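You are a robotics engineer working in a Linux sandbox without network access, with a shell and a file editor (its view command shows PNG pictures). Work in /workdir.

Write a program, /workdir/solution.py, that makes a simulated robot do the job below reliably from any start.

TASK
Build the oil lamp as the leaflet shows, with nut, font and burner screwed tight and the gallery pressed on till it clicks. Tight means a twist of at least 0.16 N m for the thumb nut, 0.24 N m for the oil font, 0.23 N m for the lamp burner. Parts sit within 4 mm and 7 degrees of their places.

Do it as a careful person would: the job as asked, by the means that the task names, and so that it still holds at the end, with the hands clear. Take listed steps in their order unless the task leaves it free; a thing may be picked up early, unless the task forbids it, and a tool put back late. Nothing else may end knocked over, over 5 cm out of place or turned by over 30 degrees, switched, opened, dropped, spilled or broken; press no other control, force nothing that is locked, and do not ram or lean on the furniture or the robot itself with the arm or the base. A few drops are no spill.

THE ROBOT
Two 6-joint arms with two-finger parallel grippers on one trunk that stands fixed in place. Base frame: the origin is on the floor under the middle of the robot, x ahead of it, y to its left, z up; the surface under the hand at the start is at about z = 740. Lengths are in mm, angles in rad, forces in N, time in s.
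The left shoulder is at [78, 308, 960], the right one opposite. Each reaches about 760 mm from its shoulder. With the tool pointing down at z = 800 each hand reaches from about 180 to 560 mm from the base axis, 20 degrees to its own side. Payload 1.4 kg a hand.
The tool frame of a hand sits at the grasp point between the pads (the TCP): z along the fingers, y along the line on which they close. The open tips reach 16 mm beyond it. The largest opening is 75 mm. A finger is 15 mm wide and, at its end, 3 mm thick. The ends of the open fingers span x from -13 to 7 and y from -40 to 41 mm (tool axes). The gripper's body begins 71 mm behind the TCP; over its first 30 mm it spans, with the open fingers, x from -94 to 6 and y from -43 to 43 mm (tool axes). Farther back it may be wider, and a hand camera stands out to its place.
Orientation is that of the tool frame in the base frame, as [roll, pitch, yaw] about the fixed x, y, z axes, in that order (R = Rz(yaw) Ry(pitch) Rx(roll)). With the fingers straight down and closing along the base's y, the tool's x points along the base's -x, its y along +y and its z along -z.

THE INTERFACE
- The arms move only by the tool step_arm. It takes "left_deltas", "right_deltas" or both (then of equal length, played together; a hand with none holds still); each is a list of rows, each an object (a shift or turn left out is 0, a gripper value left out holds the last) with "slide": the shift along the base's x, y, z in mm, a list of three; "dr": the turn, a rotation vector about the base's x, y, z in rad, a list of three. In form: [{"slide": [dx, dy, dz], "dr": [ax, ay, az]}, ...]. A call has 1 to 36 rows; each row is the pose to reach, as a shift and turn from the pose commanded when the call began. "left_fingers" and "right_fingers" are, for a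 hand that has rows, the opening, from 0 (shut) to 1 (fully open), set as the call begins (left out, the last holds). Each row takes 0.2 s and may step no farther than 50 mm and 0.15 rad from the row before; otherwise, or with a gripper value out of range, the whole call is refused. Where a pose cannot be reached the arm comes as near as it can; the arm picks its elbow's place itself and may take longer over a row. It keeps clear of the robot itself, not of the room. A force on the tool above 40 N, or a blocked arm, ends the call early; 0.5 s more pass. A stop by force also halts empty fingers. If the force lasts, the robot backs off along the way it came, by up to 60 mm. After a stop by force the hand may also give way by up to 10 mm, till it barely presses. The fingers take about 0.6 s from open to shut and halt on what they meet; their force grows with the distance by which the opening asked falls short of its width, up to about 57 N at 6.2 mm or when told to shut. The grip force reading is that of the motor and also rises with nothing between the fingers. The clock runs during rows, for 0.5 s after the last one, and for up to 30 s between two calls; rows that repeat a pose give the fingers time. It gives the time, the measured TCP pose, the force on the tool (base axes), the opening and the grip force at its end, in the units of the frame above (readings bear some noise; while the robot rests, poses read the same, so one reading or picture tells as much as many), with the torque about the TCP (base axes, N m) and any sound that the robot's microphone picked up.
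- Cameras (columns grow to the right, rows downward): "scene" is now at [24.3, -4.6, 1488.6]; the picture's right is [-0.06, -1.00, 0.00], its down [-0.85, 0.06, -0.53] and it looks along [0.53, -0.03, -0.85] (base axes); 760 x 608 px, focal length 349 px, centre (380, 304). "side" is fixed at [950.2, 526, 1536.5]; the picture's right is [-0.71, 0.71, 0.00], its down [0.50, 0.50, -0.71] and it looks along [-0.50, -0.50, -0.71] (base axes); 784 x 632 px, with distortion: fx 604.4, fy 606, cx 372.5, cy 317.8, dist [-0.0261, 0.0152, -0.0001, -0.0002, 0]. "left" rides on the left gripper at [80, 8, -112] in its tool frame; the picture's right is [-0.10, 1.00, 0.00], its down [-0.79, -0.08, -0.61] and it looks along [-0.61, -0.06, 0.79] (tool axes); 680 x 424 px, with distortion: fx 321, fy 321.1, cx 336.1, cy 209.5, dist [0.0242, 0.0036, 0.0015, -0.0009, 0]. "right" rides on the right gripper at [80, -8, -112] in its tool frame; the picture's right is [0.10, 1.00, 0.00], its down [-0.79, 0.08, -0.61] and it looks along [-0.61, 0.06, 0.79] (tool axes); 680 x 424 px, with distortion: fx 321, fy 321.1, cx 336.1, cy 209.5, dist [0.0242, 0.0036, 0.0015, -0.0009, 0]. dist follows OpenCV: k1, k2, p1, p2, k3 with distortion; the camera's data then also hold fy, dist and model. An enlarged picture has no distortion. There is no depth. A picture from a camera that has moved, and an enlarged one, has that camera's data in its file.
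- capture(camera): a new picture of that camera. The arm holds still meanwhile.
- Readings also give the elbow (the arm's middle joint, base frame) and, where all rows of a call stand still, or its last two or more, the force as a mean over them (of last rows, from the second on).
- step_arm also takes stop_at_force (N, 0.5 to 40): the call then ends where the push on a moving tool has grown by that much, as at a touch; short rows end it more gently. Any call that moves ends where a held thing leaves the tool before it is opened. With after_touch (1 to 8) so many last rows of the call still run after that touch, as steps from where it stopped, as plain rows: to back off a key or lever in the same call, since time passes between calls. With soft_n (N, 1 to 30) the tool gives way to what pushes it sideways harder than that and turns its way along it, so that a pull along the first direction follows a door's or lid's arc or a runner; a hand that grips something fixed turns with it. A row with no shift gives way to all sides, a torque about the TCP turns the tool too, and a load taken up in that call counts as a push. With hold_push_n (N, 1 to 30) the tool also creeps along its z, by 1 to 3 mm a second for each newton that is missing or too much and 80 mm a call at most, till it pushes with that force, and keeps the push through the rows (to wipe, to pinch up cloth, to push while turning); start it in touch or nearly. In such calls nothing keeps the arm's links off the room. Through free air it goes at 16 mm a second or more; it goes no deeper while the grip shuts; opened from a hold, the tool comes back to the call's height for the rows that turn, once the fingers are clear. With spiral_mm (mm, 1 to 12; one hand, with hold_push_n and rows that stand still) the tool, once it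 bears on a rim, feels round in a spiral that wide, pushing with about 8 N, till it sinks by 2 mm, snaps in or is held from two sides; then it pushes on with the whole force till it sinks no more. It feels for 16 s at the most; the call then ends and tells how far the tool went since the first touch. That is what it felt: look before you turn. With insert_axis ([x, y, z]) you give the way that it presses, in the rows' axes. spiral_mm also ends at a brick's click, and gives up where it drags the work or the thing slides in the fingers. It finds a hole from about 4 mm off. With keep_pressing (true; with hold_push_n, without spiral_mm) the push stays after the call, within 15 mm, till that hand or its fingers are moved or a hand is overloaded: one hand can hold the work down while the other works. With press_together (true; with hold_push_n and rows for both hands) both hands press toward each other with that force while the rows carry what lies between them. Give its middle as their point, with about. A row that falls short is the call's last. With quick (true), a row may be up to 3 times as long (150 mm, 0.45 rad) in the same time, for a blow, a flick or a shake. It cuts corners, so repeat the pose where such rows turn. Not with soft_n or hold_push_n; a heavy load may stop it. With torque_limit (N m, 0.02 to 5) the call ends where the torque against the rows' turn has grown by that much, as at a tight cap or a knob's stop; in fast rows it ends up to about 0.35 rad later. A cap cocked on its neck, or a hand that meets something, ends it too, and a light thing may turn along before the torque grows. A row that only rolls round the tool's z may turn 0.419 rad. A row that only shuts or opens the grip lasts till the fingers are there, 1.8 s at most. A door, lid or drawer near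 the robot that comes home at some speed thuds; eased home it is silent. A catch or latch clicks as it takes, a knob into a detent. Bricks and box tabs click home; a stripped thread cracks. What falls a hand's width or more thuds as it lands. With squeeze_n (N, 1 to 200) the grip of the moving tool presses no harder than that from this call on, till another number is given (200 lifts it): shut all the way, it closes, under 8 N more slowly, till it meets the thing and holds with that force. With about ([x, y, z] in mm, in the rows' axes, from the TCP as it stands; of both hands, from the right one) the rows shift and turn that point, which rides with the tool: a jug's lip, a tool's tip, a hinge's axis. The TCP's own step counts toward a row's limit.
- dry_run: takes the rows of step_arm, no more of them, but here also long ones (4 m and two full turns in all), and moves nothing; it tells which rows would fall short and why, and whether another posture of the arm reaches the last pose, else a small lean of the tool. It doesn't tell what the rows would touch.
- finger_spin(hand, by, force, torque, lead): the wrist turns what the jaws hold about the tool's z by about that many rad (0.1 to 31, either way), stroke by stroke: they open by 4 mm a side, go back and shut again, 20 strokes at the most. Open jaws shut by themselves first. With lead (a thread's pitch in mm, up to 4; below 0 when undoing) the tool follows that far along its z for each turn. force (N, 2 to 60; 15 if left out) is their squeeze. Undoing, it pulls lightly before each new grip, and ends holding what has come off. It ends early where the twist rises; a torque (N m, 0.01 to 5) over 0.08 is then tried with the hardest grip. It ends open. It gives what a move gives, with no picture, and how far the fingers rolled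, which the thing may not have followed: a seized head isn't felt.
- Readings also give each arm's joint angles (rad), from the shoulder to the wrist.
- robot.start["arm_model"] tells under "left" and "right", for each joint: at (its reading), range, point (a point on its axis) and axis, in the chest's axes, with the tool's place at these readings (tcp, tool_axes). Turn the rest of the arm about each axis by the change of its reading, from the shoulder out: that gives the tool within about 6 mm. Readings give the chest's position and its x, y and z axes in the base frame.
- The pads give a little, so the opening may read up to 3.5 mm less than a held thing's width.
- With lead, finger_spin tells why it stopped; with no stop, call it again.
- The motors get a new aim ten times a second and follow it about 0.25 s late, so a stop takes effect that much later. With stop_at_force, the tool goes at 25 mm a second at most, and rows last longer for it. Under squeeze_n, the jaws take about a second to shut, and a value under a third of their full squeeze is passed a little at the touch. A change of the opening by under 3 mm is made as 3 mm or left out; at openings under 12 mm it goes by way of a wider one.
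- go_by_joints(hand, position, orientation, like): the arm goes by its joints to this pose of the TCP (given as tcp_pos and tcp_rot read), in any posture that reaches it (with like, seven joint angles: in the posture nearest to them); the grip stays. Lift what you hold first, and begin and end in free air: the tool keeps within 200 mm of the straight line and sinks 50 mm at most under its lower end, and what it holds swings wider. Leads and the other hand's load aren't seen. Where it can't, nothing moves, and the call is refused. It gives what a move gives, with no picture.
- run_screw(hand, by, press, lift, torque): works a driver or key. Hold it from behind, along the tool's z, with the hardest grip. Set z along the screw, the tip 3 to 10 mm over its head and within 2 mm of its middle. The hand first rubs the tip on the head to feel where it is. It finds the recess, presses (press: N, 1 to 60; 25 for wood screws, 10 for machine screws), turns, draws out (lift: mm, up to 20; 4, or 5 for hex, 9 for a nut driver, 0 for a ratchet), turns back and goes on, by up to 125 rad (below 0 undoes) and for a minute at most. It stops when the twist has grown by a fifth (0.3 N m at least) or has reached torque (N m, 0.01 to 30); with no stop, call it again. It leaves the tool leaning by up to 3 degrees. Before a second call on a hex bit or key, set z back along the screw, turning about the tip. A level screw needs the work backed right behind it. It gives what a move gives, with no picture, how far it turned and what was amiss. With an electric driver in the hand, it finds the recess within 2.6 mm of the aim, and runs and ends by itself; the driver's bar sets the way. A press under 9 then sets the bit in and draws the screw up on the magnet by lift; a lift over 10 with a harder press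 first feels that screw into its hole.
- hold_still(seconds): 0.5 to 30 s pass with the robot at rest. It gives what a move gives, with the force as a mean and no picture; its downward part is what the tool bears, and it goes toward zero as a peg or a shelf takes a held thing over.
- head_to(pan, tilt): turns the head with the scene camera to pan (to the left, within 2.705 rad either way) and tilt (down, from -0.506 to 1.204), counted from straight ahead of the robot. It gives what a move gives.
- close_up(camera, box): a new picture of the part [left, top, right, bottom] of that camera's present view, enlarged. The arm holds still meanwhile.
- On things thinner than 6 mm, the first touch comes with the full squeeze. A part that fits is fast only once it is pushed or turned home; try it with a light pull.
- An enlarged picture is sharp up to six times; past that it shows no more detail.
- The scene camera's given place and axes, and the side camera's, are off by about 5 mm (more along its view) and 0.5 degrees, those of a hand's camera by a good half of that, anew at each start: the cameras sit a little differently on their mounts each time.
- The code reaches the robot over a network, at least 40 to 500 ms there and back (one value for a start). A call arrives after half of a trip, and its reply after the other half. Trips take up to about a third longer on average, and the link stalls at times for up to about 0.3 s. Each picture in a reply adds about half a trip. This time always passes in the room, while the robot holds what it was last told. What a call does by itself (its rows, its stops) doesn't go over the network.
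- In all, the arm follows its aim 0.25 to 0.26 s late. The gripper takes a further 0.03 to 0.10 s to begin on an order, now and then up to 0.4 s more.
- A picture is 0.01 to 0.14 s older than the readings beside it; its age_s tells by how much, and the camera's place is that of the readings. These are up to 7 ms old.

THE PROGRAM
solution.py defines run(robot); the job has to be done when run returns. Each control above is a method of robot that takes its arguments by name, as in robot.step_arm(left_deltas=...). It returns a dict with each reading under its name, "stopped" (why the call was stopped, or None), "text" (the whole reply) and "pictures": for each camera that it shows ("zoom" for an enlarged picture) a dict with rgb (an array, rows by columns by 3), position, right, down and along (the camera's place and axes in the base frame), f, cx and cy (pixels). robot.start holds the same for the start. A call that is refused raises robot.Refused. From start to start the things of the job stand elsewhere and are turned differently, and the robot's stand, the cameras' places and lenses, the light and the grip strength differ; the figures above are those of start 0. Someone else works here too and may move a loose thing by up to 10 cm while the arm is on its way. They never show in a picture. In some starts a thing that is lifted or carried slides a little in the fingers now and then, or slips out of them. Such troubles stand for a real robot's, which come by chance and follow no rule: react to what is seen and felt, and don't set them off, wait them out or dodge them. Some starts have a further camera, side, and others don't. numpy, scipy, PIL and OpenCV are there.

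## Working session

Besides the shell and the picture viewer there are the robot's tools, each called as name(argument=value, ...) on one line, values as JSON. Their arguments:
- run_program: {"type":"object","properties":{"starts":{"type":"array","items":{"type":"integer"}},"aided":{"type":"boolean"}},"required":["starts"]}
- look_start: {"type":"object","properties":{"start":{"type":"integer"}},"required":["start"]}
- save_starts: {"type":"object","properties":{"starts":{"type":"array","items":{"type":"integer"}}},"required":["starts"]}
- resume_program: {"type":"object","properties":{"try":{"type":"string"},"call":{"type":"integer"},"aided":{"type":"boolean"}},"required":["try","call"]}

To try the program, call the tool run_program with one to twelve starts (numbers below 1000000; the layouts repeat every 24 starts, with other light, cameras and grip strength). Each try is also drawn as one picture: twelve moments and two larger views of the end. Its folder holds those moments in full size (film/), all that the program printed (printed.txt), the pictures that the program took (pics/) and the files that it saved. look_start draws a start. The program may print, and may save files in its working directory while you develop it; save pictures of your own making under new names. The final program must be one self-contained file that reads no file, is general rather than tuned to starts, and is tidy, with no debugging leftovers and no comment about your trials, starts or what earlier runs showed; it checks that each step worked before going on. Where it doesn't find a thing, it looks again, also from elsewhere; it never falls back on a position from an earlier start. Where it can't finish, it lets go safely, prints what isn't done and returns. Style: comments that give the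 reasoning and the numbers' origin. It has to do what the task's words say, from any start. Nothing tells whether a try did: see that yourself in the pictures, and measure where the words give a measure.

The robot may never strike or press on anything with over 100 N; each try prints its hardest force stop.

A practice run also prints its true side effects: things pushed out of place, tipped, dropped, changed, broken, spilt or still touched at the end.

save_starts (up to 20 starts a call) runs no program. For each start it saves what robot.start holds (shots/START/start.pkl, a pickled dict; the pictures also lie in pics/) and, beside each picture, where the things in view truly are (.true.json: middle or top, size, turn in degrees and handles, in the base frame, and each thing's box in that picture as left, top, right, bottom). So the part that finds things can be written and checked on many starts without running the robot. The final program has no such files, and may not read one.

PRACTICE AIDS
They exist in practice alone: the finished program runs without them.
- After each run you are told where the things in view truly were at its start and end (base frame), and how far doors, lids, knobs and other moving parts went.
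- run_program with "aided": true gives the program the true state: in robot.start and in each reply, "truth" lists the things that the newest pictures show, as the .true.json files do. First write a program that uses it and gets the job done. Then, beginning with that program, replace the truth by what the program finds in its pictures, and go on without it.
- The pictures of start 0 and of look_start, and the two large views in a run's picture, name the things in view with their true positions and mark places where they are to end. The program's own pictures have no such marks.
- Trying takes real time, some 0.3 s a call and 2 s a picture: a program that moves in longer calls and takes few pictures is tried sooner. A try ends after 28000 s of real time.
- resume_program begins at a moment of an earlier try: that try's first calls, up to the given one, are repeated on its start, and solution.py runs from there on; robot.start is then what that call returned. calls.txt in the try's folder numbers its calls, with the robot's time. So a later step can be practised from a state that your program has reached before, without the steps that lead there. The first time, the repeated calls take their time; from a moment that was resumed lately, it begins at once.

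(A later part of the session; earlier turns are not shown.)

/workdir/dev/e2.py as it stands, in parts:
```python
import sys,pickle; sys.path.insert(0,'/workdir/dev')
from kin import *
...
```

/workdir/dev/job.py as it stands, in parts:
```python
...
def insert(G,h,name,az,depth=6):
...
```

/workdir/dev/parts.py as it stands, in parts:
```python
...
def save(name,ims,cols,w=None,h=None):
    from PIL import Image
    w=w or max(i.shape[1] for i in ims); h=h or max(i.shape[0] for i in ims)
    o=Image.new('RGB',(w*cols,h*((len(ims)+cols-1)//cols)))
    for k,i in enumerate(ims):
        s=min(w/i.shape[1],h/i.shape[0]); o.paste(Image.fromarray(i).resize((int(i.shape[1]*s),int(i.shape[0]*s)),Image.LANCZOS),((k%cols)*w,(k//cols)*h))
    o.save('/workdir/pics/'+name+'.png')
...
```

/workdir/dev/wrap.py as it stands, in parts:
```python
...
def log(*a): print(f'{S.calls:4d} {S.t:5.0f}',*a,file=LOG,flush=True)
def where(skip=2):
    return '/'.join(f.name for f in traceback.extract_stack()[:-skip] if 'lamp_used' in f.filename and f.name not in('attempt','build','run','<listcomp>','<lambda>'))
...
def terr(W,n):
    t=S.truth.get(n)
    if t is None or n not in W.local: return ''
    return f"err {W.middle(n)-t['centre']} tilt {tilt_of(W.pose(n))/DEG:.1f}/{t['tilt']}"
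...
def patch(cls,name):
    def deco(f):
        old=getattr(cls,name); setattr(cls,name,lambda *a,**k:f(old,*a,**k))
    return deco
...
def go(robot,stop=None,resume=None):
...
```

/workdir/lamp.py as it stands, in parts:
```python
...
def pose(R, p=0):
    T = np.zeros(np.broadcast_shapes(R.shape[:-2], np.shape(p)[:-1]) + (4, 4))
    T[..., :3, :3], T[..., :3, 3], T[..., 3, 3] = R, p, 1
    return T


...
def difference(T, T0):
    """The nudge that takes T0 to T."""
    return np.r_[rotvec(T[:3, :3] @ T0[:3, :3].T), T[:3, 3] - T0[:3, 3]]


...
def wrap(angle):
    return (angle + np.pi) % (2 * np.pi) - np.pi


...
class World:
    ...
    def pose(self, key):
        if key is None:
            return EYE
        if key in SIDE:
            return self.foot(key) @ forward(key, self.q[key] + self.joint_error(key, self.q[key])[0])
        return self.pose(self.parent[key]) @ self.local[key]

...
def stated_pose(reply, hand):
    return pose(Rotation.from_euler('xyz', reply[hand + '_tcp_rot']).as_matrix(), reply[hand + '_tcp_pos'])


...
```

View /workdir/runs/037_start105/film.png

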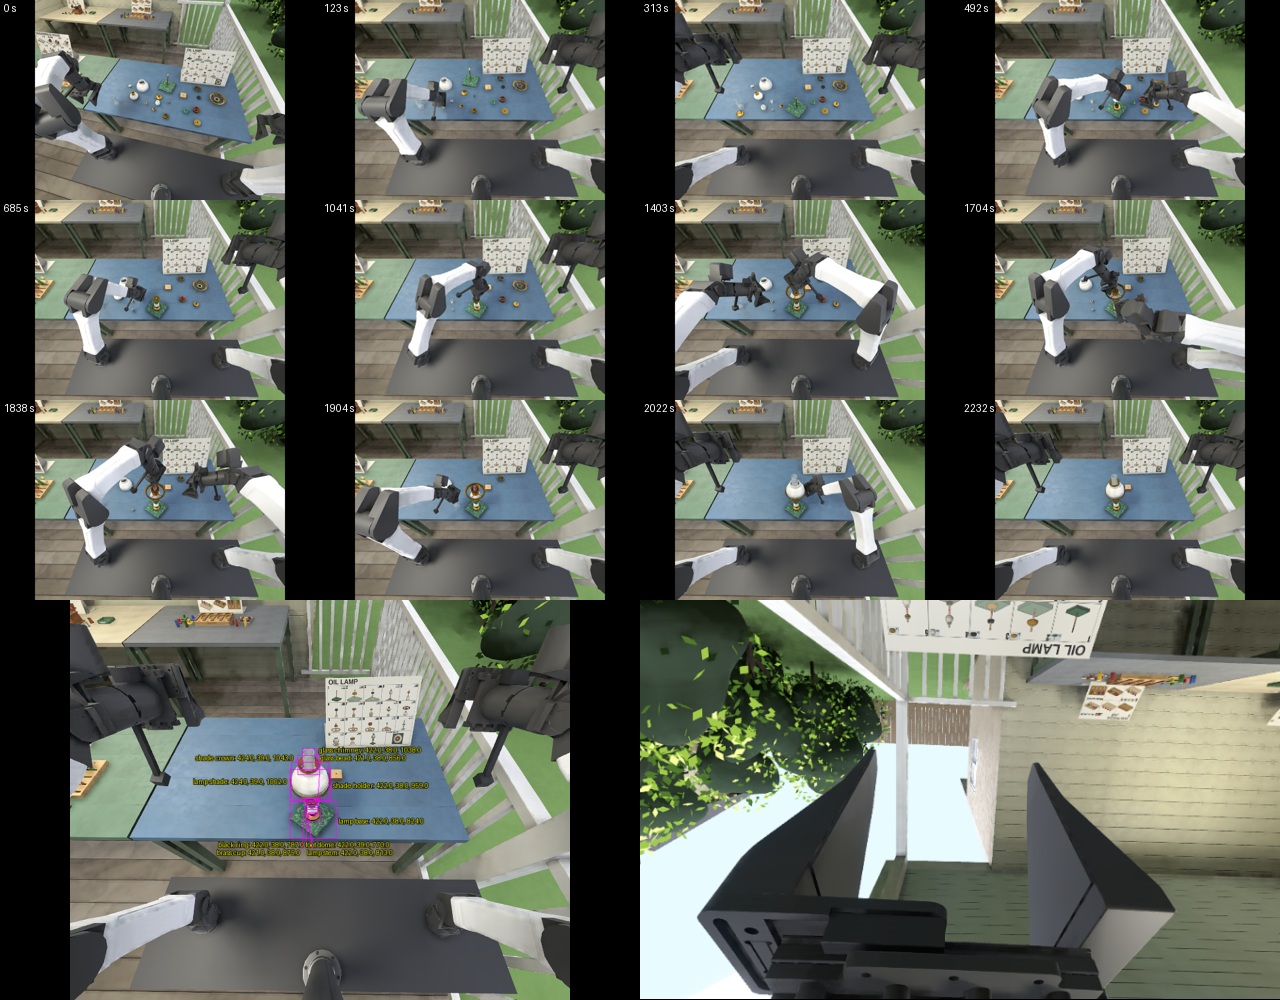

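```bash
cd /workdir; grep -n "go_by_joints" runs/037_start105/calls.txt; awk '$2>215 && $2<470' runs/037_start105/calls.txt | awk '{printf "%s:%s:%s  ", $1,$2,substr($4,1,5)}'; echo; ls runs/037_start105/pics | grep png | sed -n 30,110p | tr '\n' ' '
```

```text
1:1 0.9 s go_by_joints
3:3 4.8 s go_by_joints
177:177 305.4 s go_by_joints
119:216.4:step_  120:217.3:step_  121:218.3:step_  122:219.8:step_  123:221.0:step_  124:222.4:step_  125:223.9:step_  126:224.2:captu  127:227.9:step_  128:228.2:captu  129:229.9:step_  130:230.2:close  131:232.1:step_  132:233.1:step_  133:234.1:step_  134:235.4:step_  135:243.6:step_  136:244.6:step_  137:245.8:step_  138:247.1:step_  139:248.7:step_  140:252.1:step_  141:252.3:close  142:252.7:close  143:253.1:close  144:253.4:close  145:253.8:close  146:254.2:close  147:254.6:close  148:255.0:close  149:261.4:captu  150:265.2:step_  151:265.5:captu  152:266.1:close  153:267.6:step_  154:268.9:step_  155:270.5:step_  156:273.3:step_  157:273.5:close  158:273.9:close  159:274.2:close  160:274.6:close  161:275.0:close  162:275.4:close  163:275.8:close  164:276.2:close  165:284.3:step_  166:284.6:captu  167:285.2:close  168:294.8:step_  169:295.1:captu  170:295.8:close  171:297.0:captu  172:300.4:step_  173:300.7:captu  174:302.4:step_  175:302.6:close  176:304.4:step_  177:305.4:go_by  178:306.6:step_  179:307.9:step_  180:309.5:step_  181:313.1:step_  182:313.3:close  183:313.7:close  184:314.0:close  185:314.4:close  186:314.8:close  187:315.2:close  188:315.6:close  189:316.0:close  190:318.4:captu  191:322.5:step_  192:322.8:captu  193:324.8:step_  194:325.0:close  195:326.9:step_  196:327.9:step_  197:328.9:step_  198:329.8:step_  199:331.1:step_  200:332.7:step_  201:332.9:close  202:338.1:step_  203:338.3:captu  204:343.3:step_  205:346.4:step_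  206:346.7:captu  207:347.4:close  208:348.1:close  209:348.8:close  210:350.2:step_  211:350.5:close  212:351.1:close  213:352.6:step_  214:353.5:step_  215:354.5:step_  216:355.4:step_  217:356.4:step_  218:357.3:step_  219:358.9:step_  220:359.1:close  221:359.9:close  222:362.1:step_  223:363.9:step_  224:365.6:step_  225:367.2:step_  226:368.3:step_  227:369.7:step_  228:371.3:step_  229:371.5:close  230:372.1:close  231:372.9:captu  232:376.7:step_  233:379.5:step_  234:379.7:captu  235:381.0:step_  236:382.3:step_  237:382.6:close  238:384.4:step_  239:385.4:step_  240:386.3:step_  241:387.3:step_  242:388.2:step_  243:389.3:step_  244:390.6:step_  245:392.2:step_  246:392.4:close  247:395.6:step_  248:395.8:captu  249:400.9:step_  250:403.7:step_  251:403.9:captu  252:404.6:close  253:405.2:close  254:405.9:close  255:407.2:step_  256:407.5:close  257:408.1:close  258:409.6:step_  259:410.8:step_  260:411.7:step_  261:412.8:step_  262:413.8:step_  263:414.7:step_  264:416.3:step_  265:416.5:close  266:417.1:close  267:419.3:step_  268:421.1:step_  269:425.4:step_  270:427.0:step_  271:431.4:step_  272:433.2:step_  273:434.7:step_  274:436.5:step_  275:437.8:step_  276:439.0:step_  277:440.3:step_  278:441.9:step_  279:442.1:close  280:442.8:close  281:443.4:captu  282:447.6:step_  283:450.6:step_  284:450.9:captu  285:452.9:step_  286:453.1:close  287:455.0:step_  288:456.0:step_  289:456.9:step_  290:457.9:step_  291:458.9:step_  292:459.8:step_  293:461.2:step_  294:462.7:step_  295:463.0:close  296:466.2:step_  297:466.4:captu  
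067_zoom.png 069_left.png 070_zoom.png 079_left.png 081_left.png 083_zoom.png 090_zoom.png 093_left.png 094_zoom.png 1002_left.png 1003_zoom.png 1004_zoom.png 1005_zoom.png 1007_zoom.png 1008_zoom.png 1016_zoom.png 1017_zoom.png 1023_zoom.png 1024_zoom.png 1025_scene.png 1028_right.png 102_left.png 1032_zoom.png 1039_zoom.png 1041_scene.png 1044_left.png 1045_zoom.png 1046_zoom.png 1047_zoom.png 1049_zoom.png 1050_zoom.png 1056_zoom.png 1057_zoom.png 1065_zoom.png 1066_zoom.png 1069_left.png 106_right.png 1088_left.png 109_zoom.png 1107_left.png 1120_left.png 1139_left.png 1151_left.png 116_zoom.png 1172_left.png 1184_left.png 118_right.png 119_zoom.png 1200_left.png 1213_left.png 1232_left.png 1243_right.png 1244_zoom.png 1245_zoom.png 1246_scene.png 1249_left.png 1251_zoom.png 1257_zoom.png 1259_scene.png 1262_right.png 1263_zoom.png 1264_zoom.png 1265_zoom.png 1267_zoom.png 1268_zoom.png 1274_zoom.png 1275_zoom.png 127_right.png 1281_zoom.png 1282_zoom.png 1283_scene.png 1286_right.png 1288_zoom.png 1295_zoom.png 1297_scene.png 1300_left.png 1301_zoom.png 1302_zoom.png 1303_zoom.png 1305_zoom.png 1306_zoom.png 
```

```bash
cd /workdir; ls runs/037_start105/pics | grep png | sort -n | awk -F_ '$1>=150 && $1<=206' | tr '\n' ' '; cat > dev/sheet.py <<'E'
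import sys,glob,os
from PIL import Image, ImageDraw
run,a,b=sys.argv[1],int(sys.argv[2]),int(sys.argv[3]); cols=int(sys.argv[4]) if len(sys.argv)>4 else 4
fs=sorted([f for f in glob.glob(f'/workdir/runs/{run}/pics/*.png') if a<=int(os.path.basename(f).split('_')[0])<=b], key=lambda f:int(os.path.basename(f).split('_')[0]))
W=1600//cols; H=int(W*.66)
im=Image.new('RGB',(W*cols,H*((len(fs)+cols-1)//cols)))
for k,f in enumerate(fs):
    p=Image.open(f).convert('RGB'); p.thumbnail((W,H)); ImageDraw.Draw(p).text((3,3),os.path.basename(f),fill=(255,0,0)); im.paste(p,(k%cols*W,k//cols*H))
im.save('/workdir/pics/sheet.png')
E
python dev/sheet.py 037_start105 148 195 5
```

```text
150_left.png 153_left.png 155_zoom.png 167_zoom.png 168_zoom.png 169_zoom.png 170_zoom.png 171_zoom.png 172_zoom.png 173_zoom.png 174_zoom.png 175_scene.png 177_left.png 178_zoom.png 183_zoom.png 184_zoom.png 185_zoom.png 186_zoom.png 187_zoom.png 188_zoom.png 190_zoom.png 191_zoom.png 193_left.png 194_zoom.png 197_left.png 198_zoom.png 199_scene.png 201_left.png 203_zoom.png 
```

View /workdir/pics/sheet.png

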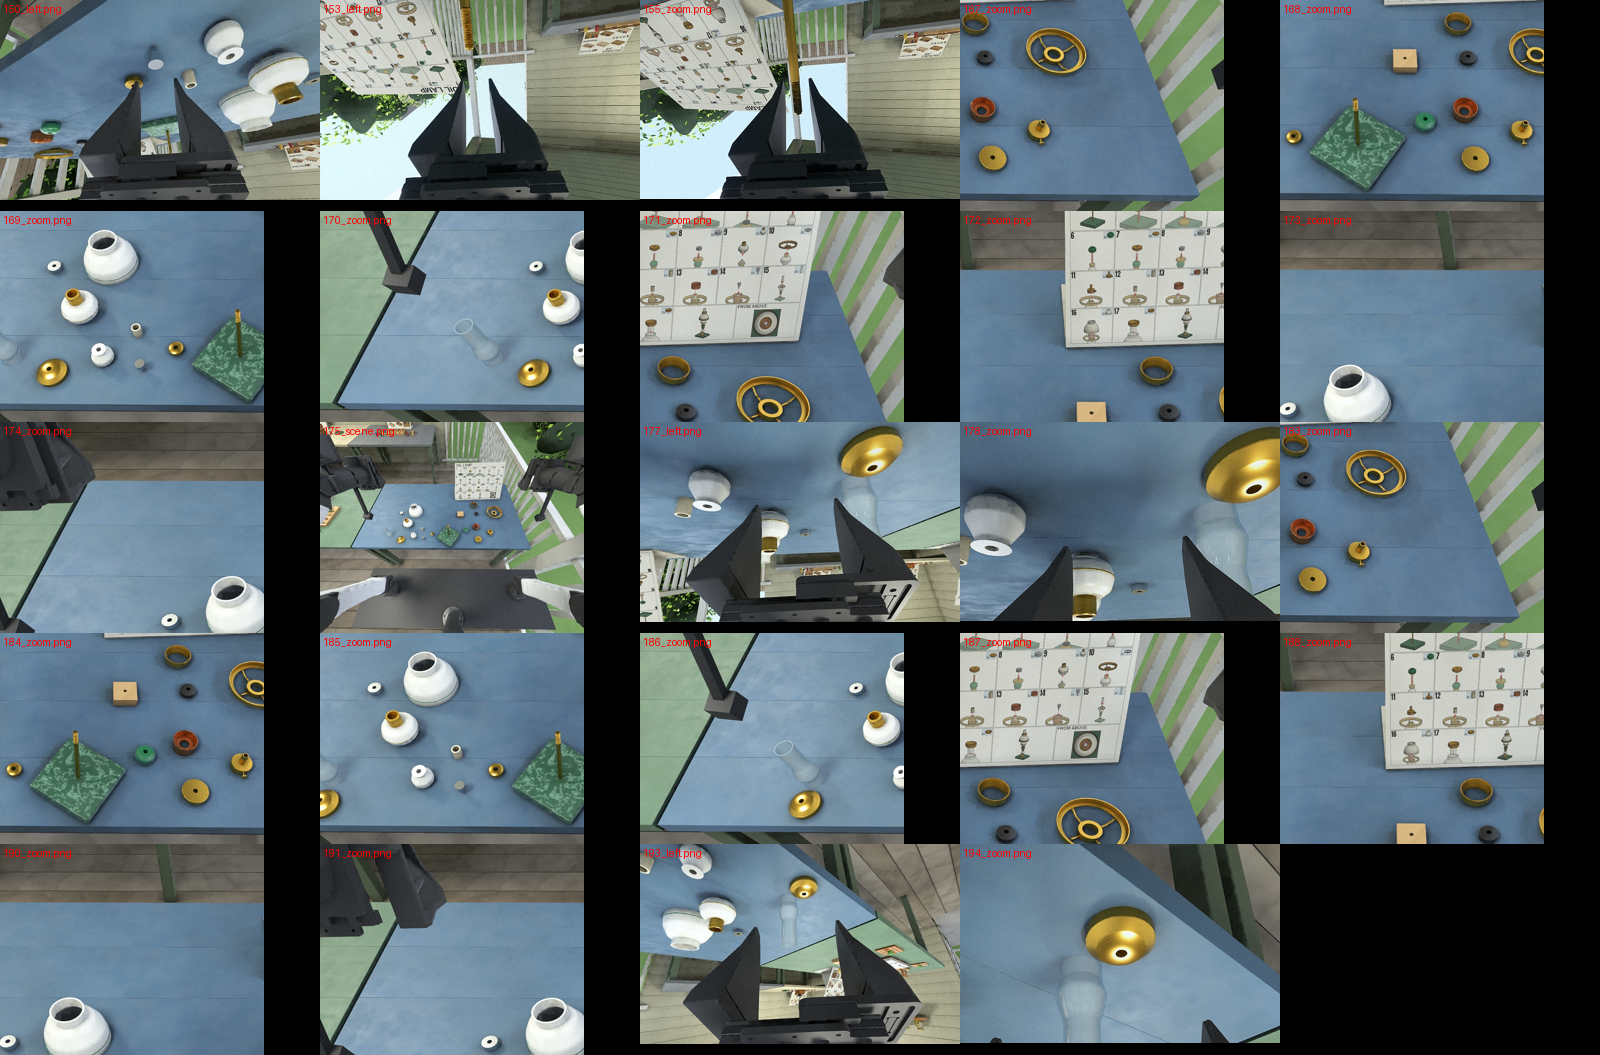

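```bash
cd /workdir; python dev/sheet.py 037_start105 197 226 4; cat runs/037_start105/pics/201_left.json; echo; cat runs/037_start105/pics/203_zoom.json
```

```text
{"position": [233.5, 451.1, 825.9], "right": [-0.1213, 0.988, 0.0953], "down": [0.2086, -0.0686, 0.9756], "along": [0.9704, 0.1382, -0.1978], "f": 321.0, "cx": 336.1, "cy": 209.5, "fy": 321.1, "dist": [0.0242, 0.0036, 0.0015, -0.0009, 0], "model": "radial", "age_s": 0.038}
{"position": [234.3, 451.1, 788.4], "right": [-0.122, 0.9878, 0.0968], "down": [0.2043, -0.0704, 0.9763], "along": [0.9713, 0.1388, -0.1933], "f": 444.2, "cx": 349.6, "cy": 270.1, "age_s": 0.049}
```

View /workdir/pics/sheet.png

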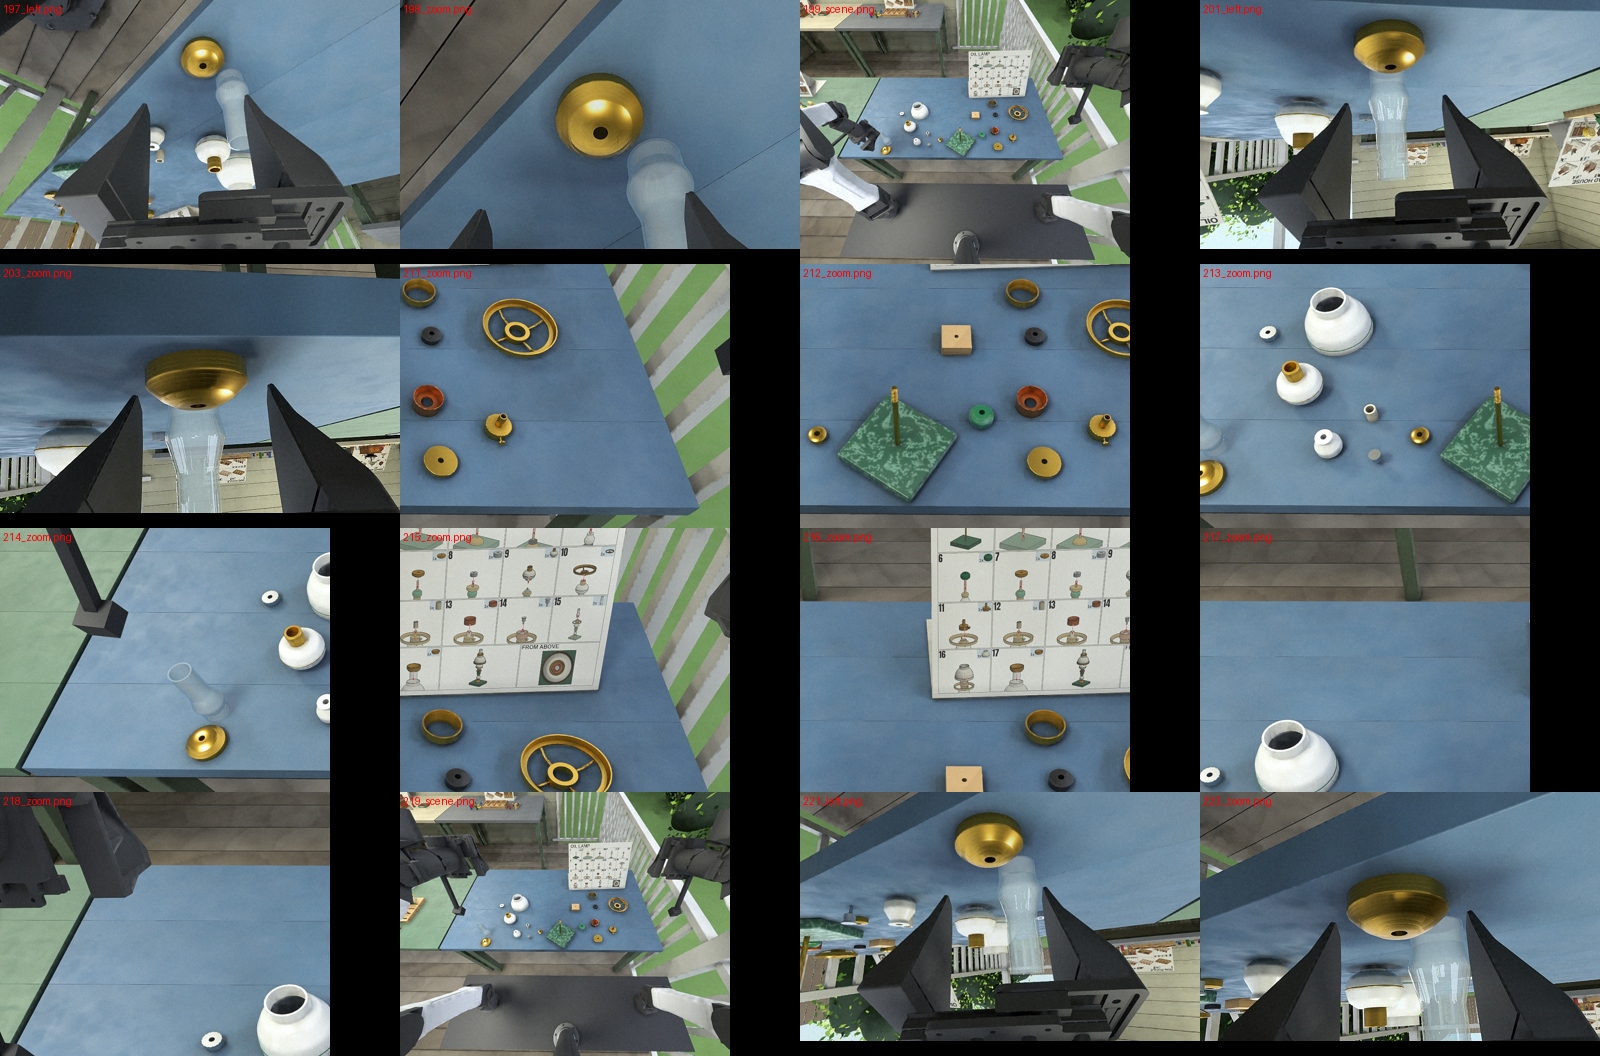

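```bash
cd /workdir; cat > solution.py <<'E'
import numpy as np
from PIL import Image
def run(robot):
    s = robot.start
    print(s['text'][:1500])
    for t in s.get('truth', []):
        if 'dome' in str(t): print(t)
    def show(tag, r):
        print(tag, r['stopped'], r['left_tcp_pos'], r['left_tcp_rot'], 'F', r['left_force'], 'M', r['left_ft_torque'], r['left_joint angles'])
    r = robot.hold_still(seconds=0.5); show('rest', r)
    for k in range(5):
        r = robot.step_arm(left_deltas=[{'slide': [0, 0, -3]}]); show(f'down{k}', r)
        if r['stopped']:
            break
    robot.capture(camera='left'); robot.close_up(camera='scene', box=[100, 330, 330, 514])
    try:
        robot.capture(camera='side')
    except Exception as e:
        print(e)
E
```

```text
(no output)
```

resume_program(try="037_start105", call=175, aided=true)

```text
start 105: the program ran to its end; ended at 310 s after 9 calls; force stops 0; side effects: none; picture: runs/038_start105/film.png
truly, at the start (base frame, mm): lamp base middle [710.0, 98.0, 824.0], turned -104.0 degrees; foot dome middle [574.0, 147.0, 750.0], turned 167.0 degrees; black ring middle [641.0, -197.0, 747.0], turned 46.0 degrees; lamp stem middle [504.0, 143.0, 759.0], turned 83.0 degrees; brass ring middle [442.0, 160.0, 746.0], turned -77.0 degrees; glass bead middle [475.0, -94.0, 752.0], turned 150.0 degrees; brass cup middle [396.0, -183.0, 747.0], turned 82.0 degrees; shade holder middle [648.0, -346.0, 753.0], turned -109.0 degrees; round wick middle [480.0, 239.0, 752.0], turned 63.0 degrees; flame spreader middle [527.0, 57.0, 754.0], turned -63.0 degrees; glass chimney middle [425.0, 474.0, 796.0], turned 111.0 degrees; lamp shade middle [659.0, 324.0, 778.0], turned 4.0 degrees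; shade crown middle [738.0, -183.0, 749.0], turned 42.0 degrees; thumb nut middle [644.0, 445.0, 746.0], turned -172.0 degrees; oil font middle [524.0, 357.0, 776.0], turned 57.0 degrees; lamp burner middle [396.0, 53.0, 760.0], turned -141.0 degrees
truly, at the end (base frame, mm): lamp base middle [422.0, 35.0, 824.0], turned -124.0 degrees; foot dome middle [370.0, 471.0, 750.0], turned -158.0 degrees; black ring middle [641.0, -197.0, 747.0], turned 46.0 degrees; lamp stem middle [422.0, 296.0, 759.0], turned 107.0 degrees; brass ring middle [442.0, 160.0, 746.0], turned -77.0 degrees; glass bead middle [475.0, -94.0, 752.0], turned 150.0 degrees; brass cup middle [396.0, -183.0, 747.0], turned 82.0 degrees; shade holder middle [648.0, -346.0, 753.0], turned -109.0 degrees; round wick middle [480.0, 239.0, 752.0], turned 63.0 degrees; flame spreader middle [399.0, 219.0, 754.0], turned -63.0 degrees; glass chimney middle [425.0, 474.0, 796.0], turned 111.0 degrees; lamp shade middle [659.0, 324.0, 778.0], turned 4.0 degrees; shade crown middle [738.0, -183.0, 749.0], turned 42.0 degrees; thumb nut middle [644.0, 445.0, 746.0], turned -172.0 degrees; oil font middle [524.0, 357.0, 776.0], turned 57.0 degrees; lamp burner middle [452.0, -279.0, 760.0], turned -179.0 degrees
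1.38 times; it has an f, cx and cy of its own
{'name': 'foot dome', 'centre': [370.0, 471.0, 750.0], 'size': [56.0, 53.0, 20.0], 'yaw': -158.0, 'tilt': 0, 'foot_top_z': [740.0, 760.0]}
rest None [366.4, 469.6, 758.0] [3.1, 0.721, -2.974] F [1.0, 0.5, 0.4] M [-0.01, 0.0, -0.05] [-0.574, 0.426, 0.0, 2.548, -0.525, 1.347, -0.309]
down0 None [366.1, 469.0, 755.0] [3.102, 0.718, -2.972] F [-0.9, 0.5, 1.4] M [-0.02, 0.05, -0.02] [-0.572, 0.44, 0.0, 2.548, -0.536, 1.349, -0.307]
down1 None [367.2, 468.8, 752.4] [3.1, 0.721, -2.974] F [-3.3, -0.9, 4.7] M [-0.06, 0.11, -0.1] [-0.571, 0.452, 0.0, 2.548, -0.553, 1.349, -0.305]
down2 None [366.9, 468.2, 748.7] [3.1, 0.719, -2.974] F [-1.6, 0.3, 2.5] M [-0.02, 0.01, -0.06] [-0.569, 0.469, 0.0, 2.55, -0.569, 1.351, -0.305]
down3 None [367.2, 468.5, 747.8] [3.1, 0.721, -2.974] F [-2.7, 0.0, 6.0] M [-0.22, 0.06, -0.13] [-0.567, 0.473, 0.0, 2.55, -0.574, 1.351, -0.304]
down4 None [367.1, 468.5, 747.6] [3.098, 0.725, -2.974] F [-5.4, -0.5, 9.2] M [-0.3, -0.01, -0.26] [-0.569, 0.475, 0.0, 2.553, -0.585, 1.349, -0.304]
```

```bash
cd /workdir; cat dev/wrap.py; cat runs/038_start105/pics/*left.json | head -5; ls runs/038_start105/pics runs/038_start105
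```

```text
"""dev wrapper round lamp.py: logs, snapshots, checkpoints"""
import os; os.environ['OPENBLAS_NUM_THREADS']='1'
import sys,pickle,copy,traceback,time,importlib.util,shutil
shutil.copy('/workdir/lamp.py','lamp_used.py')
spec=importlib.util.spec_from_file_location('lamp','lamp_used.py'); lamp=importlib.util.module_from_spec(spec); sys.modules['lamp']=lamp; spec.loader.exec_module(lamp)
from lamp import *
np.set_printoptions(precision=1,suppress=True,linewidth=200); cv2.setNumThreads(1)
NAME={'lamp base':'base','foot dome':'dome','black ring':'black ring','lamp stem':'stem','brass ring':'brass ring','glass bead':'bead','brass cup':'cup','shade holder':'holder','round wick':'wick','flame spreader':'spreader','glass chimney':'chimney','lamp shade':'shade','shade crown':'crown','thumb nut':'nut','oil font':'font','lamp burner':'burner'}
class S: calls=0; pics=0; truth={}; t=0; job=None; stop=None; hook=None; cpu=0
LOG=open('log.txt','w'); SNAP=open('snaps.pkl','wb')
def log(*a): print(f'{S.calls:4d} {S.t:5.0f}',*a,file=LOG,flush=True)
def where(skip=2):
    return '/'.join(f.name for f in traceback.extract_stack()[:-skip] if 'lamp_used' in f.filename and f.name not in('attempt','build','run','<listcomp>','<lambda>'))
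class Spy:
    def __init__(s,robot): s.r=robot; s.start=robot.start; s.Refused=robot.Refused
    def __getattr__(s,k):
        def f(**kw):
            S.calls+=1; r=getattr(s.r,k)(**kw); S.t=r.get('time_s',S.t); S.pics+=len(r.get('pictures') or {})
            for t in r.get('truth',[]): S.truth[NAME.get(t['name'],t['name'])]=t
            if k=='step_arm':
                h='left' if 'left_deltas' in kw else 'right'; extra=[l for l in r['text'].split('\n') if l and not l.startswith(('left_','right_','time','chest','head','left joints','right joints','truth'))]
                log('  mv',h[0],len(kw[h+'_deltas']),where(),'F',np.array(r[h+'_force']),'Mz',r[h+'_ft_torque'][2],'w',r[h+'_grip_width'],r[h+'_grasp_force'],*extra)
            return r
        return f
def terr(W,n):
    t=S.truth.get(n)
    if t is None or n not in W.local: return ''
    return f"err {W.middle(n)-t['centre']} tilt {tilt_of(W.pose(n))/DEG:.1f}/{t['tilt']}"
def light(W):
    c=copy.copy(W); c.P=W.P.astype(np.float32)
    for k in('error','local','parent','q','width','play'): setattr(c,k,copy.deepcopy(getattr(W,k)))
    return c
def patch(cls,name):
    def deco(f):
        old=getattr(cls,name); setattr(cls,name,lambda *a,**k:f(old,*a,**k))
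    return deco
@patch(Rig,'picture')
def _(old,s,*a,**k):
    v=old(s,*a,**k); v.number=S.calls; return v
@patch(World,'observe')
def _(old,W,view,names=None,least=1):
    b=light(W); r=old(W,view,names,least); w=where(); a=light(W); a.P=None
    pickle.dump(dict(n=S.calls,pic=view.number,cam=view.camera,tag=w,W=b,after=a,names=names,shares=r,truth=dict(S.truth)),SNAP); SNAP.flush()
    d={n:W.middle(n)-b.middle(n) for n in r}
    log(f'LOOK#{view.number}',view.camera,w,' '.join(f'{n[:5]}:{x:.2f}' for n,x in r.items()),'| max move',max([(round(float(norm(x)),1),n) for n,x in d.items()],default=''),*[f'| {n} {np.round(W.on_lamp(n)[:3,3],1)} {W.on_lamp(n)[:2,2]/DEG}' for n in r if W.parent[n] in SIDE and n!='base' and norm(W.on_lamp(n)[:2,3])<30])
    return r
@patch(Job,'pick')
def _(old,J,n,plan):
    H=despun(plan.hold); log('PICK',n,plan.hand,f'tilt {np.arctan2(H[0,2],-H[2,2])/DEG:.0f} merit {plan.merit:.1f} rise {plan.rise:.0f}',J.world.pose(n)[:3,3],terr(J.world,n)); old(J,n,plan)
    log('HELD',n,(J.world.local[n]@plan.hold)[:3,3],rotvec((J.world.local[n]@plan.hold)[:3,:3])/DEG,terr(J.world,n))
@patch(Rig,'settle')
def _(old,R,h,T,point,within,tries=6):
    c=S.calls; old(R,h,T,point,within,tries); log('  settled',S.calls-c,apply(T,point)-apply(R.world.pose(h),point),'bias',R.bias[h]*1e3)
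@patch(Job,'turn')
def _(old,J,h,n,*a):
    a0=azimuth_of(J.world.pose(h)); k=len(J.felt); r=old(J,h,n,*a); t=S.truth.get(n,{}); b=S.truth.get('base',{})
    log('TURN',n,r,np.round(np.array(J.felt[k:])*100).astype(int),f'med {np.median(J.felt[:30]):.2f}',f'{(a0-azimuth_of(J.world.pose(h))+.5)%(2*np.pi)-.5:.2f} z {J.world.local[n][2,3]:.1f} yaw {yaw_of(J.world.pose(n))/DEG:.0f} true',t.get('foot_top_z'),t.get('yaw'),'base',b.get('centre'),b.get('yaw'),b.get('tilt')); return r
@patch(Job,'inspect')
def _(old,J,h,n):
    old(J,h,n); T=J.world.on_lamp(n); log('SITS',n,T[:3,3]-[0,0,PARTS[n].seat],T[:2,2]/DEG,terr(J.world,n),'base',terr(J.world,'base'))
@patch(Job,'attempt')
def _(old,J,step,*a):
    r=old(J,step,*a); tag=a[0] if a else step.__name__; log('==== DONE' if r else '==== FAILED',tag,f'cpu {time.process_time():.0f}')
    robot,J.rig.robot=J.rig.robot,None; rep=J.rig.reply; J.rig.reply={k:v for k,v in rep.items() if k!='pictures'}
    lens=J.rig.lens; J.rig.lens={c:View(v.camera,v.stated,v.f,v.c,v.rgb[...,:0]) for c,v in lens.items()}
    pickle.dump((J,S.calls),open(f'cp_{tag}.pkl','wb')); J.rig.robot=robot
    if tag==S.stop: raise SystemExit
    return r
import fcntl,gc,resource
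START=int(os.getcwd().split('start')[-1].split('_')[0]) if 'start' in os.getcwd() else 0
RNG=np.random.default_rng(START); DROPS={}
if START>=1008: DROPS={n:int(RNG.integers(2)) for k,n in enumerate(ORDER) if RNG.random()<(0.25 if k<6 else 0.45)}
log('DROPS',DROPS)
@patch(Rig,'follow')
def _(old,R,h,path,*a,**k):
    n=R.held(h); w=where()
    if n in DROPS and 'put_on' in w and 'travel' in w:
        if DROPS[n] and 'bring_near' in w: return old(R,h,path,*a,**k)
        del DROPS[n]; j=int(RNG.uniform(0.1,1)*(len(path)-1))+1; old(R,h,path[:j]); T=R.world.on_lamp(n)[:3,3]
        old(R,h,(list(path[j:j+2])+[path[min(j+1,len(path)-1)]]*2),opening=R.world.width[h]+20); R.world.lose(n); R.call('hold_still',seconds=1)
        raise Trouble(f'FORCED drop of {n} at {T}')
    return old(R,h,path,*a,**k)
_find=lamp.find
def find_(world,table,views,names,*a,**k):
    f=None
    if len(views)>2 and names:
        f=open(f'/tmp/slot{START%3}','w'); fcntl.flock(f,fcntl.LOCK_EX)
    try: r=_find(world,table,views,names,*a,**k)
    finally:
        if f:
            for v in views: v.smaller={}; v.__dict__.pop('edge_maps',None); v.__dict__.pop('gradient',None)
            f.close()
    if names and len(names)<10: log('FIND',where(),names,{n:(round(float(q),2),terr(world,n)) for n,q in r.items()})
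    return r
lamp.find=find_
@patch(Search,'guesses')
def _(old,s,n,point,within):
    t=time.process_time(); r=old(s,n,point,within); log(f'GUESS#{s.view.number}',n,where(),point,f'cpu {time.process_time()-t:.0f}',[(round(float(q),2),int(tilt_of(T)/DEG),f) for q,T,f in r[:6]],'true',S.truth.get(n,{}).get('centre'),S.truth.get(n,{}).get('tilt')); 
    W=light(s.world); pickle.dump(dict(n=S.calls,pic=s.view.number,cam=s.view.camera,tag=where()+'/guess',W=W,after=W,names=[n],shares={},truth=dict(S.truth),point=point),SNAP); return r
@patch(Search,'confirm')
def _(old,s,n,T,floor,ray):
    r=old(s,n,T,floor,ray); log(f'  confirm#{s.view.number} {r[0]:.2f} tilt {tilt_of(T)/DEG:.0f}>{tilt_of(r[1])/DEG:.0f}',floor,apply(r[1],PARTS[n].middle)); return r
@patch(Scout,'examine')
def _(old,s,n,point):
    r=old(s,n,point); log('EXAMINED',n,r,terr(s.world,n),S.truth.get(n,{}).get('centre')); return r
def say(*a):
    if a[0].startswith('Trouble'):
        w='/'.join(f.name for f in traceback.extract_tb(sys.exc_info()[2])[1:] if 'lamp_used' in f.filename); print(S.calls,*a,'@',w); log('!!!!',*a,'@',w)
    elif not a[0].endswith('is on.'): print(*a)
lamp.print=say
def go(robot,stop=None,resume=None):
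    S.stop=stop
    try:
        if resume is None: return lamp.run(Spy(robot))
        J,S.calls=pickle.load(open(resume,'rb')); J.rig.robot=Spy(robot); J.rig.note(robot.start); tag=resume.split('cp_')[1][:-4]
        for h in SIDE: J.rig.take_over(h)
        if tag=='prepare': J.attempt(J.site_base)
        for n in ORDER[ORDER.index(tag)+1 if tag in ORDER else 0:]:
            if not J.attempt(J.add,n): break
            J.done.append(n)
        J.attempt(J.finish)
    except SystemExit: pass
    finally: print('calls',S.calls,'t',S.t,'MB',resource.getrusage(0).ru_maxrss//1000)
{"position": [234.6, 449.6, 777.6], "right": [-0.1215, 0.9878, 0.0975], "down": [0.2014, -0.0716, 0.9769], "along": [0.972, 0.1384, -0.1903], "f": 321.0, "cx": 336.1, "cy": 209.5, "fy": 321.1, "dist": [0.0242, 0.0036, 0.0015, -0.0009, 0], "model": "radial", "age_s": 0.034}runs/038_start105:
calls.txt
film
film.png
pics
printed.txt
solution.py

runs/038_start105/pics:
206_zoom.json
206_zoom.png
213_left.json
213_left.png
214_zoom.json
214_zoom.png
215_side.json
215_side.png
```

```bash
cd /workdir; cat > solution.py <<'E'
import sys; sys.path.insert(0,'/workdir/dev'); import wrap
from wrap import *
@patch(Rig,'send')
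def _(old,R,h,poses,*a,**k):
    if 'grasp' in where():
        log('   rows',[np.round(difference(T,R.command[h])*[57,57,57,1,1,1],1).tolist() for T in poses], 'cmd-read', difference(R.command[h],stated_pose(R.reply,h))*[57,57,57,1,1,1])
    return old(R,h,poses,*a,**k)
@patch(Job,'grasp')
def _(old,J,h,n,grip,tool):
    log('GRASP',n,terr(J.world,n),'z',J.world.pose(n)[2,3],'goal-now',difference(tool,J.world.pose(h))*[57,57,57,1,1,1],'q',J.world.q[h]*57); return old(J,h,n,grip,tool)
def run(robot): wrap.go(robot,stop='dome')
E
```

```text
(no output)
```

run_program(starts=[105], aided=true)

```text
start 105: the program crashed; ended at 0 s after 0 calls; force stops 0; side effects: none; picture: runs/039_start105/film.png
truly, at the start (base frame, mm): lamp base middle [710.0, 98.0, 824.0], turned -104.0 degrees; foot dome middle [574.0, 147.0, 750.0], turned 167.0 degrees; black ring middle [641.0, -197.0, 747.0], turned 46.0 degrees; lamp stem middle [504.0, 143.0, 759.0], turned 83.0 degrees; brass ring middle [442.0, 160.0, 746.0], turned -77.0 degrees; glass bead middle [475.0, -94.0, 752.0], turned 150.0 degrees; brass cup middle [396.0, -183.0, 747.0], turned 82.0 degrees; shade holder middle [648.0, -346.0, 753.0], turned -109.0 degrees; round wick middle [480.0, 239.0, 752.0], turned 63.0 degrees; flame spreader middle [527.0, 57.0, 754.0], turned -63.0 degrees; glass chimney middle [425.0, 474.0, 796.0], turned 111.0 degrees; lamp shade middle [659.0, 324.0, 778.0], turned 4.0 degrees; shade crown middle [738.0, -183.0, 749.0], turned 42.0 degrees; thumb nut middle [644.0, 445.0, 746.0], turned -172.0 degrees; oil font middle [524.0, 357.0, 776.0], turned 57.0 degrees; lamp burner middle [396.0, 53.0, 760.0], turned -141.0 degrees
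truly, at the end (base frame, mm): lamp base middle [710.0, 98.0, 824.0], turned -104.0 degrees; foot dome middle [574.0, 147.0, 750.0], turned 167.0 degrees; black ring middle [641.0, -197.0, 747.0], turned 46.0 degrees; lamp stem middle [504.0, 143.0, 759.0], turned 83.0 degrees; brass ring middle [442.0, 160.0, 746.0], turned -77.0 degrees; glass bead middle [475.0, -94.0, 752.0], turned 150.0 degrees; brass cup middle [396.0, -183.0, 747.0], turned 82.0 degrees; shade holder middle [648.0, -346.0, 753.0], turned -109.0 degrees; round wick middle [480.0, 239.0, 752.0], turned 63.0 degrees; flame spreader middle [527.0, 57.0, 754.0], turned -63.0 degrees; glass chimney middle [425.0, 474.0, 796.0], turned 111.0 degrees; lamp shade middle [659.0, 324.0, 778.0], turned 4.0 degrees; shade crown middle [738.0, -183.0, 749.0], turned 42.0 degrees; thumb nut middle [644.0, 445.0, 746.0], turned -172.0 degrees; oil font middle [524.0, 357.0, 776.0], turned 57.0 degrees; lamp burner middle [396.0, 53.0, 760.0], turned -141.0 degrees
Traceback (most recent call last):
  File "solution.py", line 11, in run
    def run(robot): wrap.go(robot,stop='dome')
                    ^^^^^^^
AttributeError: 'function' object has no attribute 'go'
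```

```bash
cd /workdir; sed -i "s/^def run(robot): wrap.go(robot,stop='dome')/def run(robot): go(robot,stop='dome')/" solution.py; tail -2 solution.py
```

```text
    log('GRASP',n,terr(J.world,n),'z',J.world.pose(n)[2,3],'goal-now',difference(tool,J.world.pose(h))*[57,57,57,1,1,1],'q',J.world.q[h]*57); return old(J,h,n,grip,tool)
def run(robot): go(robot,stop='dome')
```

run_program(starts=[105], aided=true)

```text
start 105: the program ran to its end; ended at 323 s after 200 calls; force stops 0; side effects: none; picture: runs/040_start105/film.png
truly, at the start (base frame, mm): lamp base middle [710.0, 98.0, 824.0], turned -104.0 degrees; foot dome middle [574.0, 147.0, 750.0], turned 167.0 degrees; black ring middle [641.0, -197.0, 747.0], turned 46.0 degrees; lamp stem middle [504.0, 143.0, 759.0], turned 83.0 degrees; brass ring middle [442.0, 160.0, 746.0], turned -77.0 degrees; glass bead middle [475.0, -94.0, 752.0], turned 150.0 degrees; brass cup middle [396.0, -183.0, 747.0], turned 82.0 degrees; shade holder middle [648.0, -346.0, 753.0], turned -109.0 degrees; round wick middle [480.0, 239.0, 752.0], turned 63.0 degrees; flame spreader middle [527.0, 57.0, 754.0], turned -63.0 degrees; glass chimney middle [425.0, 474.0, 796.0], turned 111.0 degrees; lamp shade middle [659.0, 324.0, 778.0], turned 4.0 degrees; shade crown middle [738.0, -183.0, 749.0], turned 42.0 degrees; thumb nut middle [644.0, 445.0, 746.0], turned -172.0 degrees; oil font middle [524.0, 357.0, 776.0], turned 57.0 degrees; lamp burner middle [396.0, 53.0, 760.0], turned -141.0 degrees
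truly, at the end (base frame, mm): lamp base middle [416.0, 40.0, 824.0], turned -124.0 degrees; foot dome middle [417.0, 40.0, 770.0], turned 145.0 degrees; black ring middle [641.0, -197.0, 747.0], turned 46.0 degrees; lamp stem middle [383.0, 218.0, 759.0], turned 83.0 degrees; brass ring middle [442.0, 160.0, 746.0], turned -77.0 degrees; glass bead middle [475.0, -94.0, 752.0], turned 150.0 degrees; brass cup middle [396.0, -183.0, 747.0], turned 82.0 degrees; shade holder middle [648.0, -346.0, 753.0], turned -109.0 degrees; round wick middle [480.0, 239.0, 752.0], turned 63.0 degrees; flame spreader middle [399.0, 398.0, 754.0], turned -18.0 degrees; glass chimney middle [425.0, 474.0, 796.0], turned 111.0 degrees; lamp shade middle [659.0, 324.0, 778.0], turned 4.0 degrees; shade crown middle [738.0, -183.0, 749.0], turned 42.0 degrees; thumb nut middle [644.0, 445.0, 746.0], turned -172.0 degrees; oil font middle [524.0, 357.0, 776.0], turned 57.0 degrees; lamp burner middle [450.0, -278.0, 760.0], turned -179.0 degrees
calls 200 t 321.5 MB 424
```

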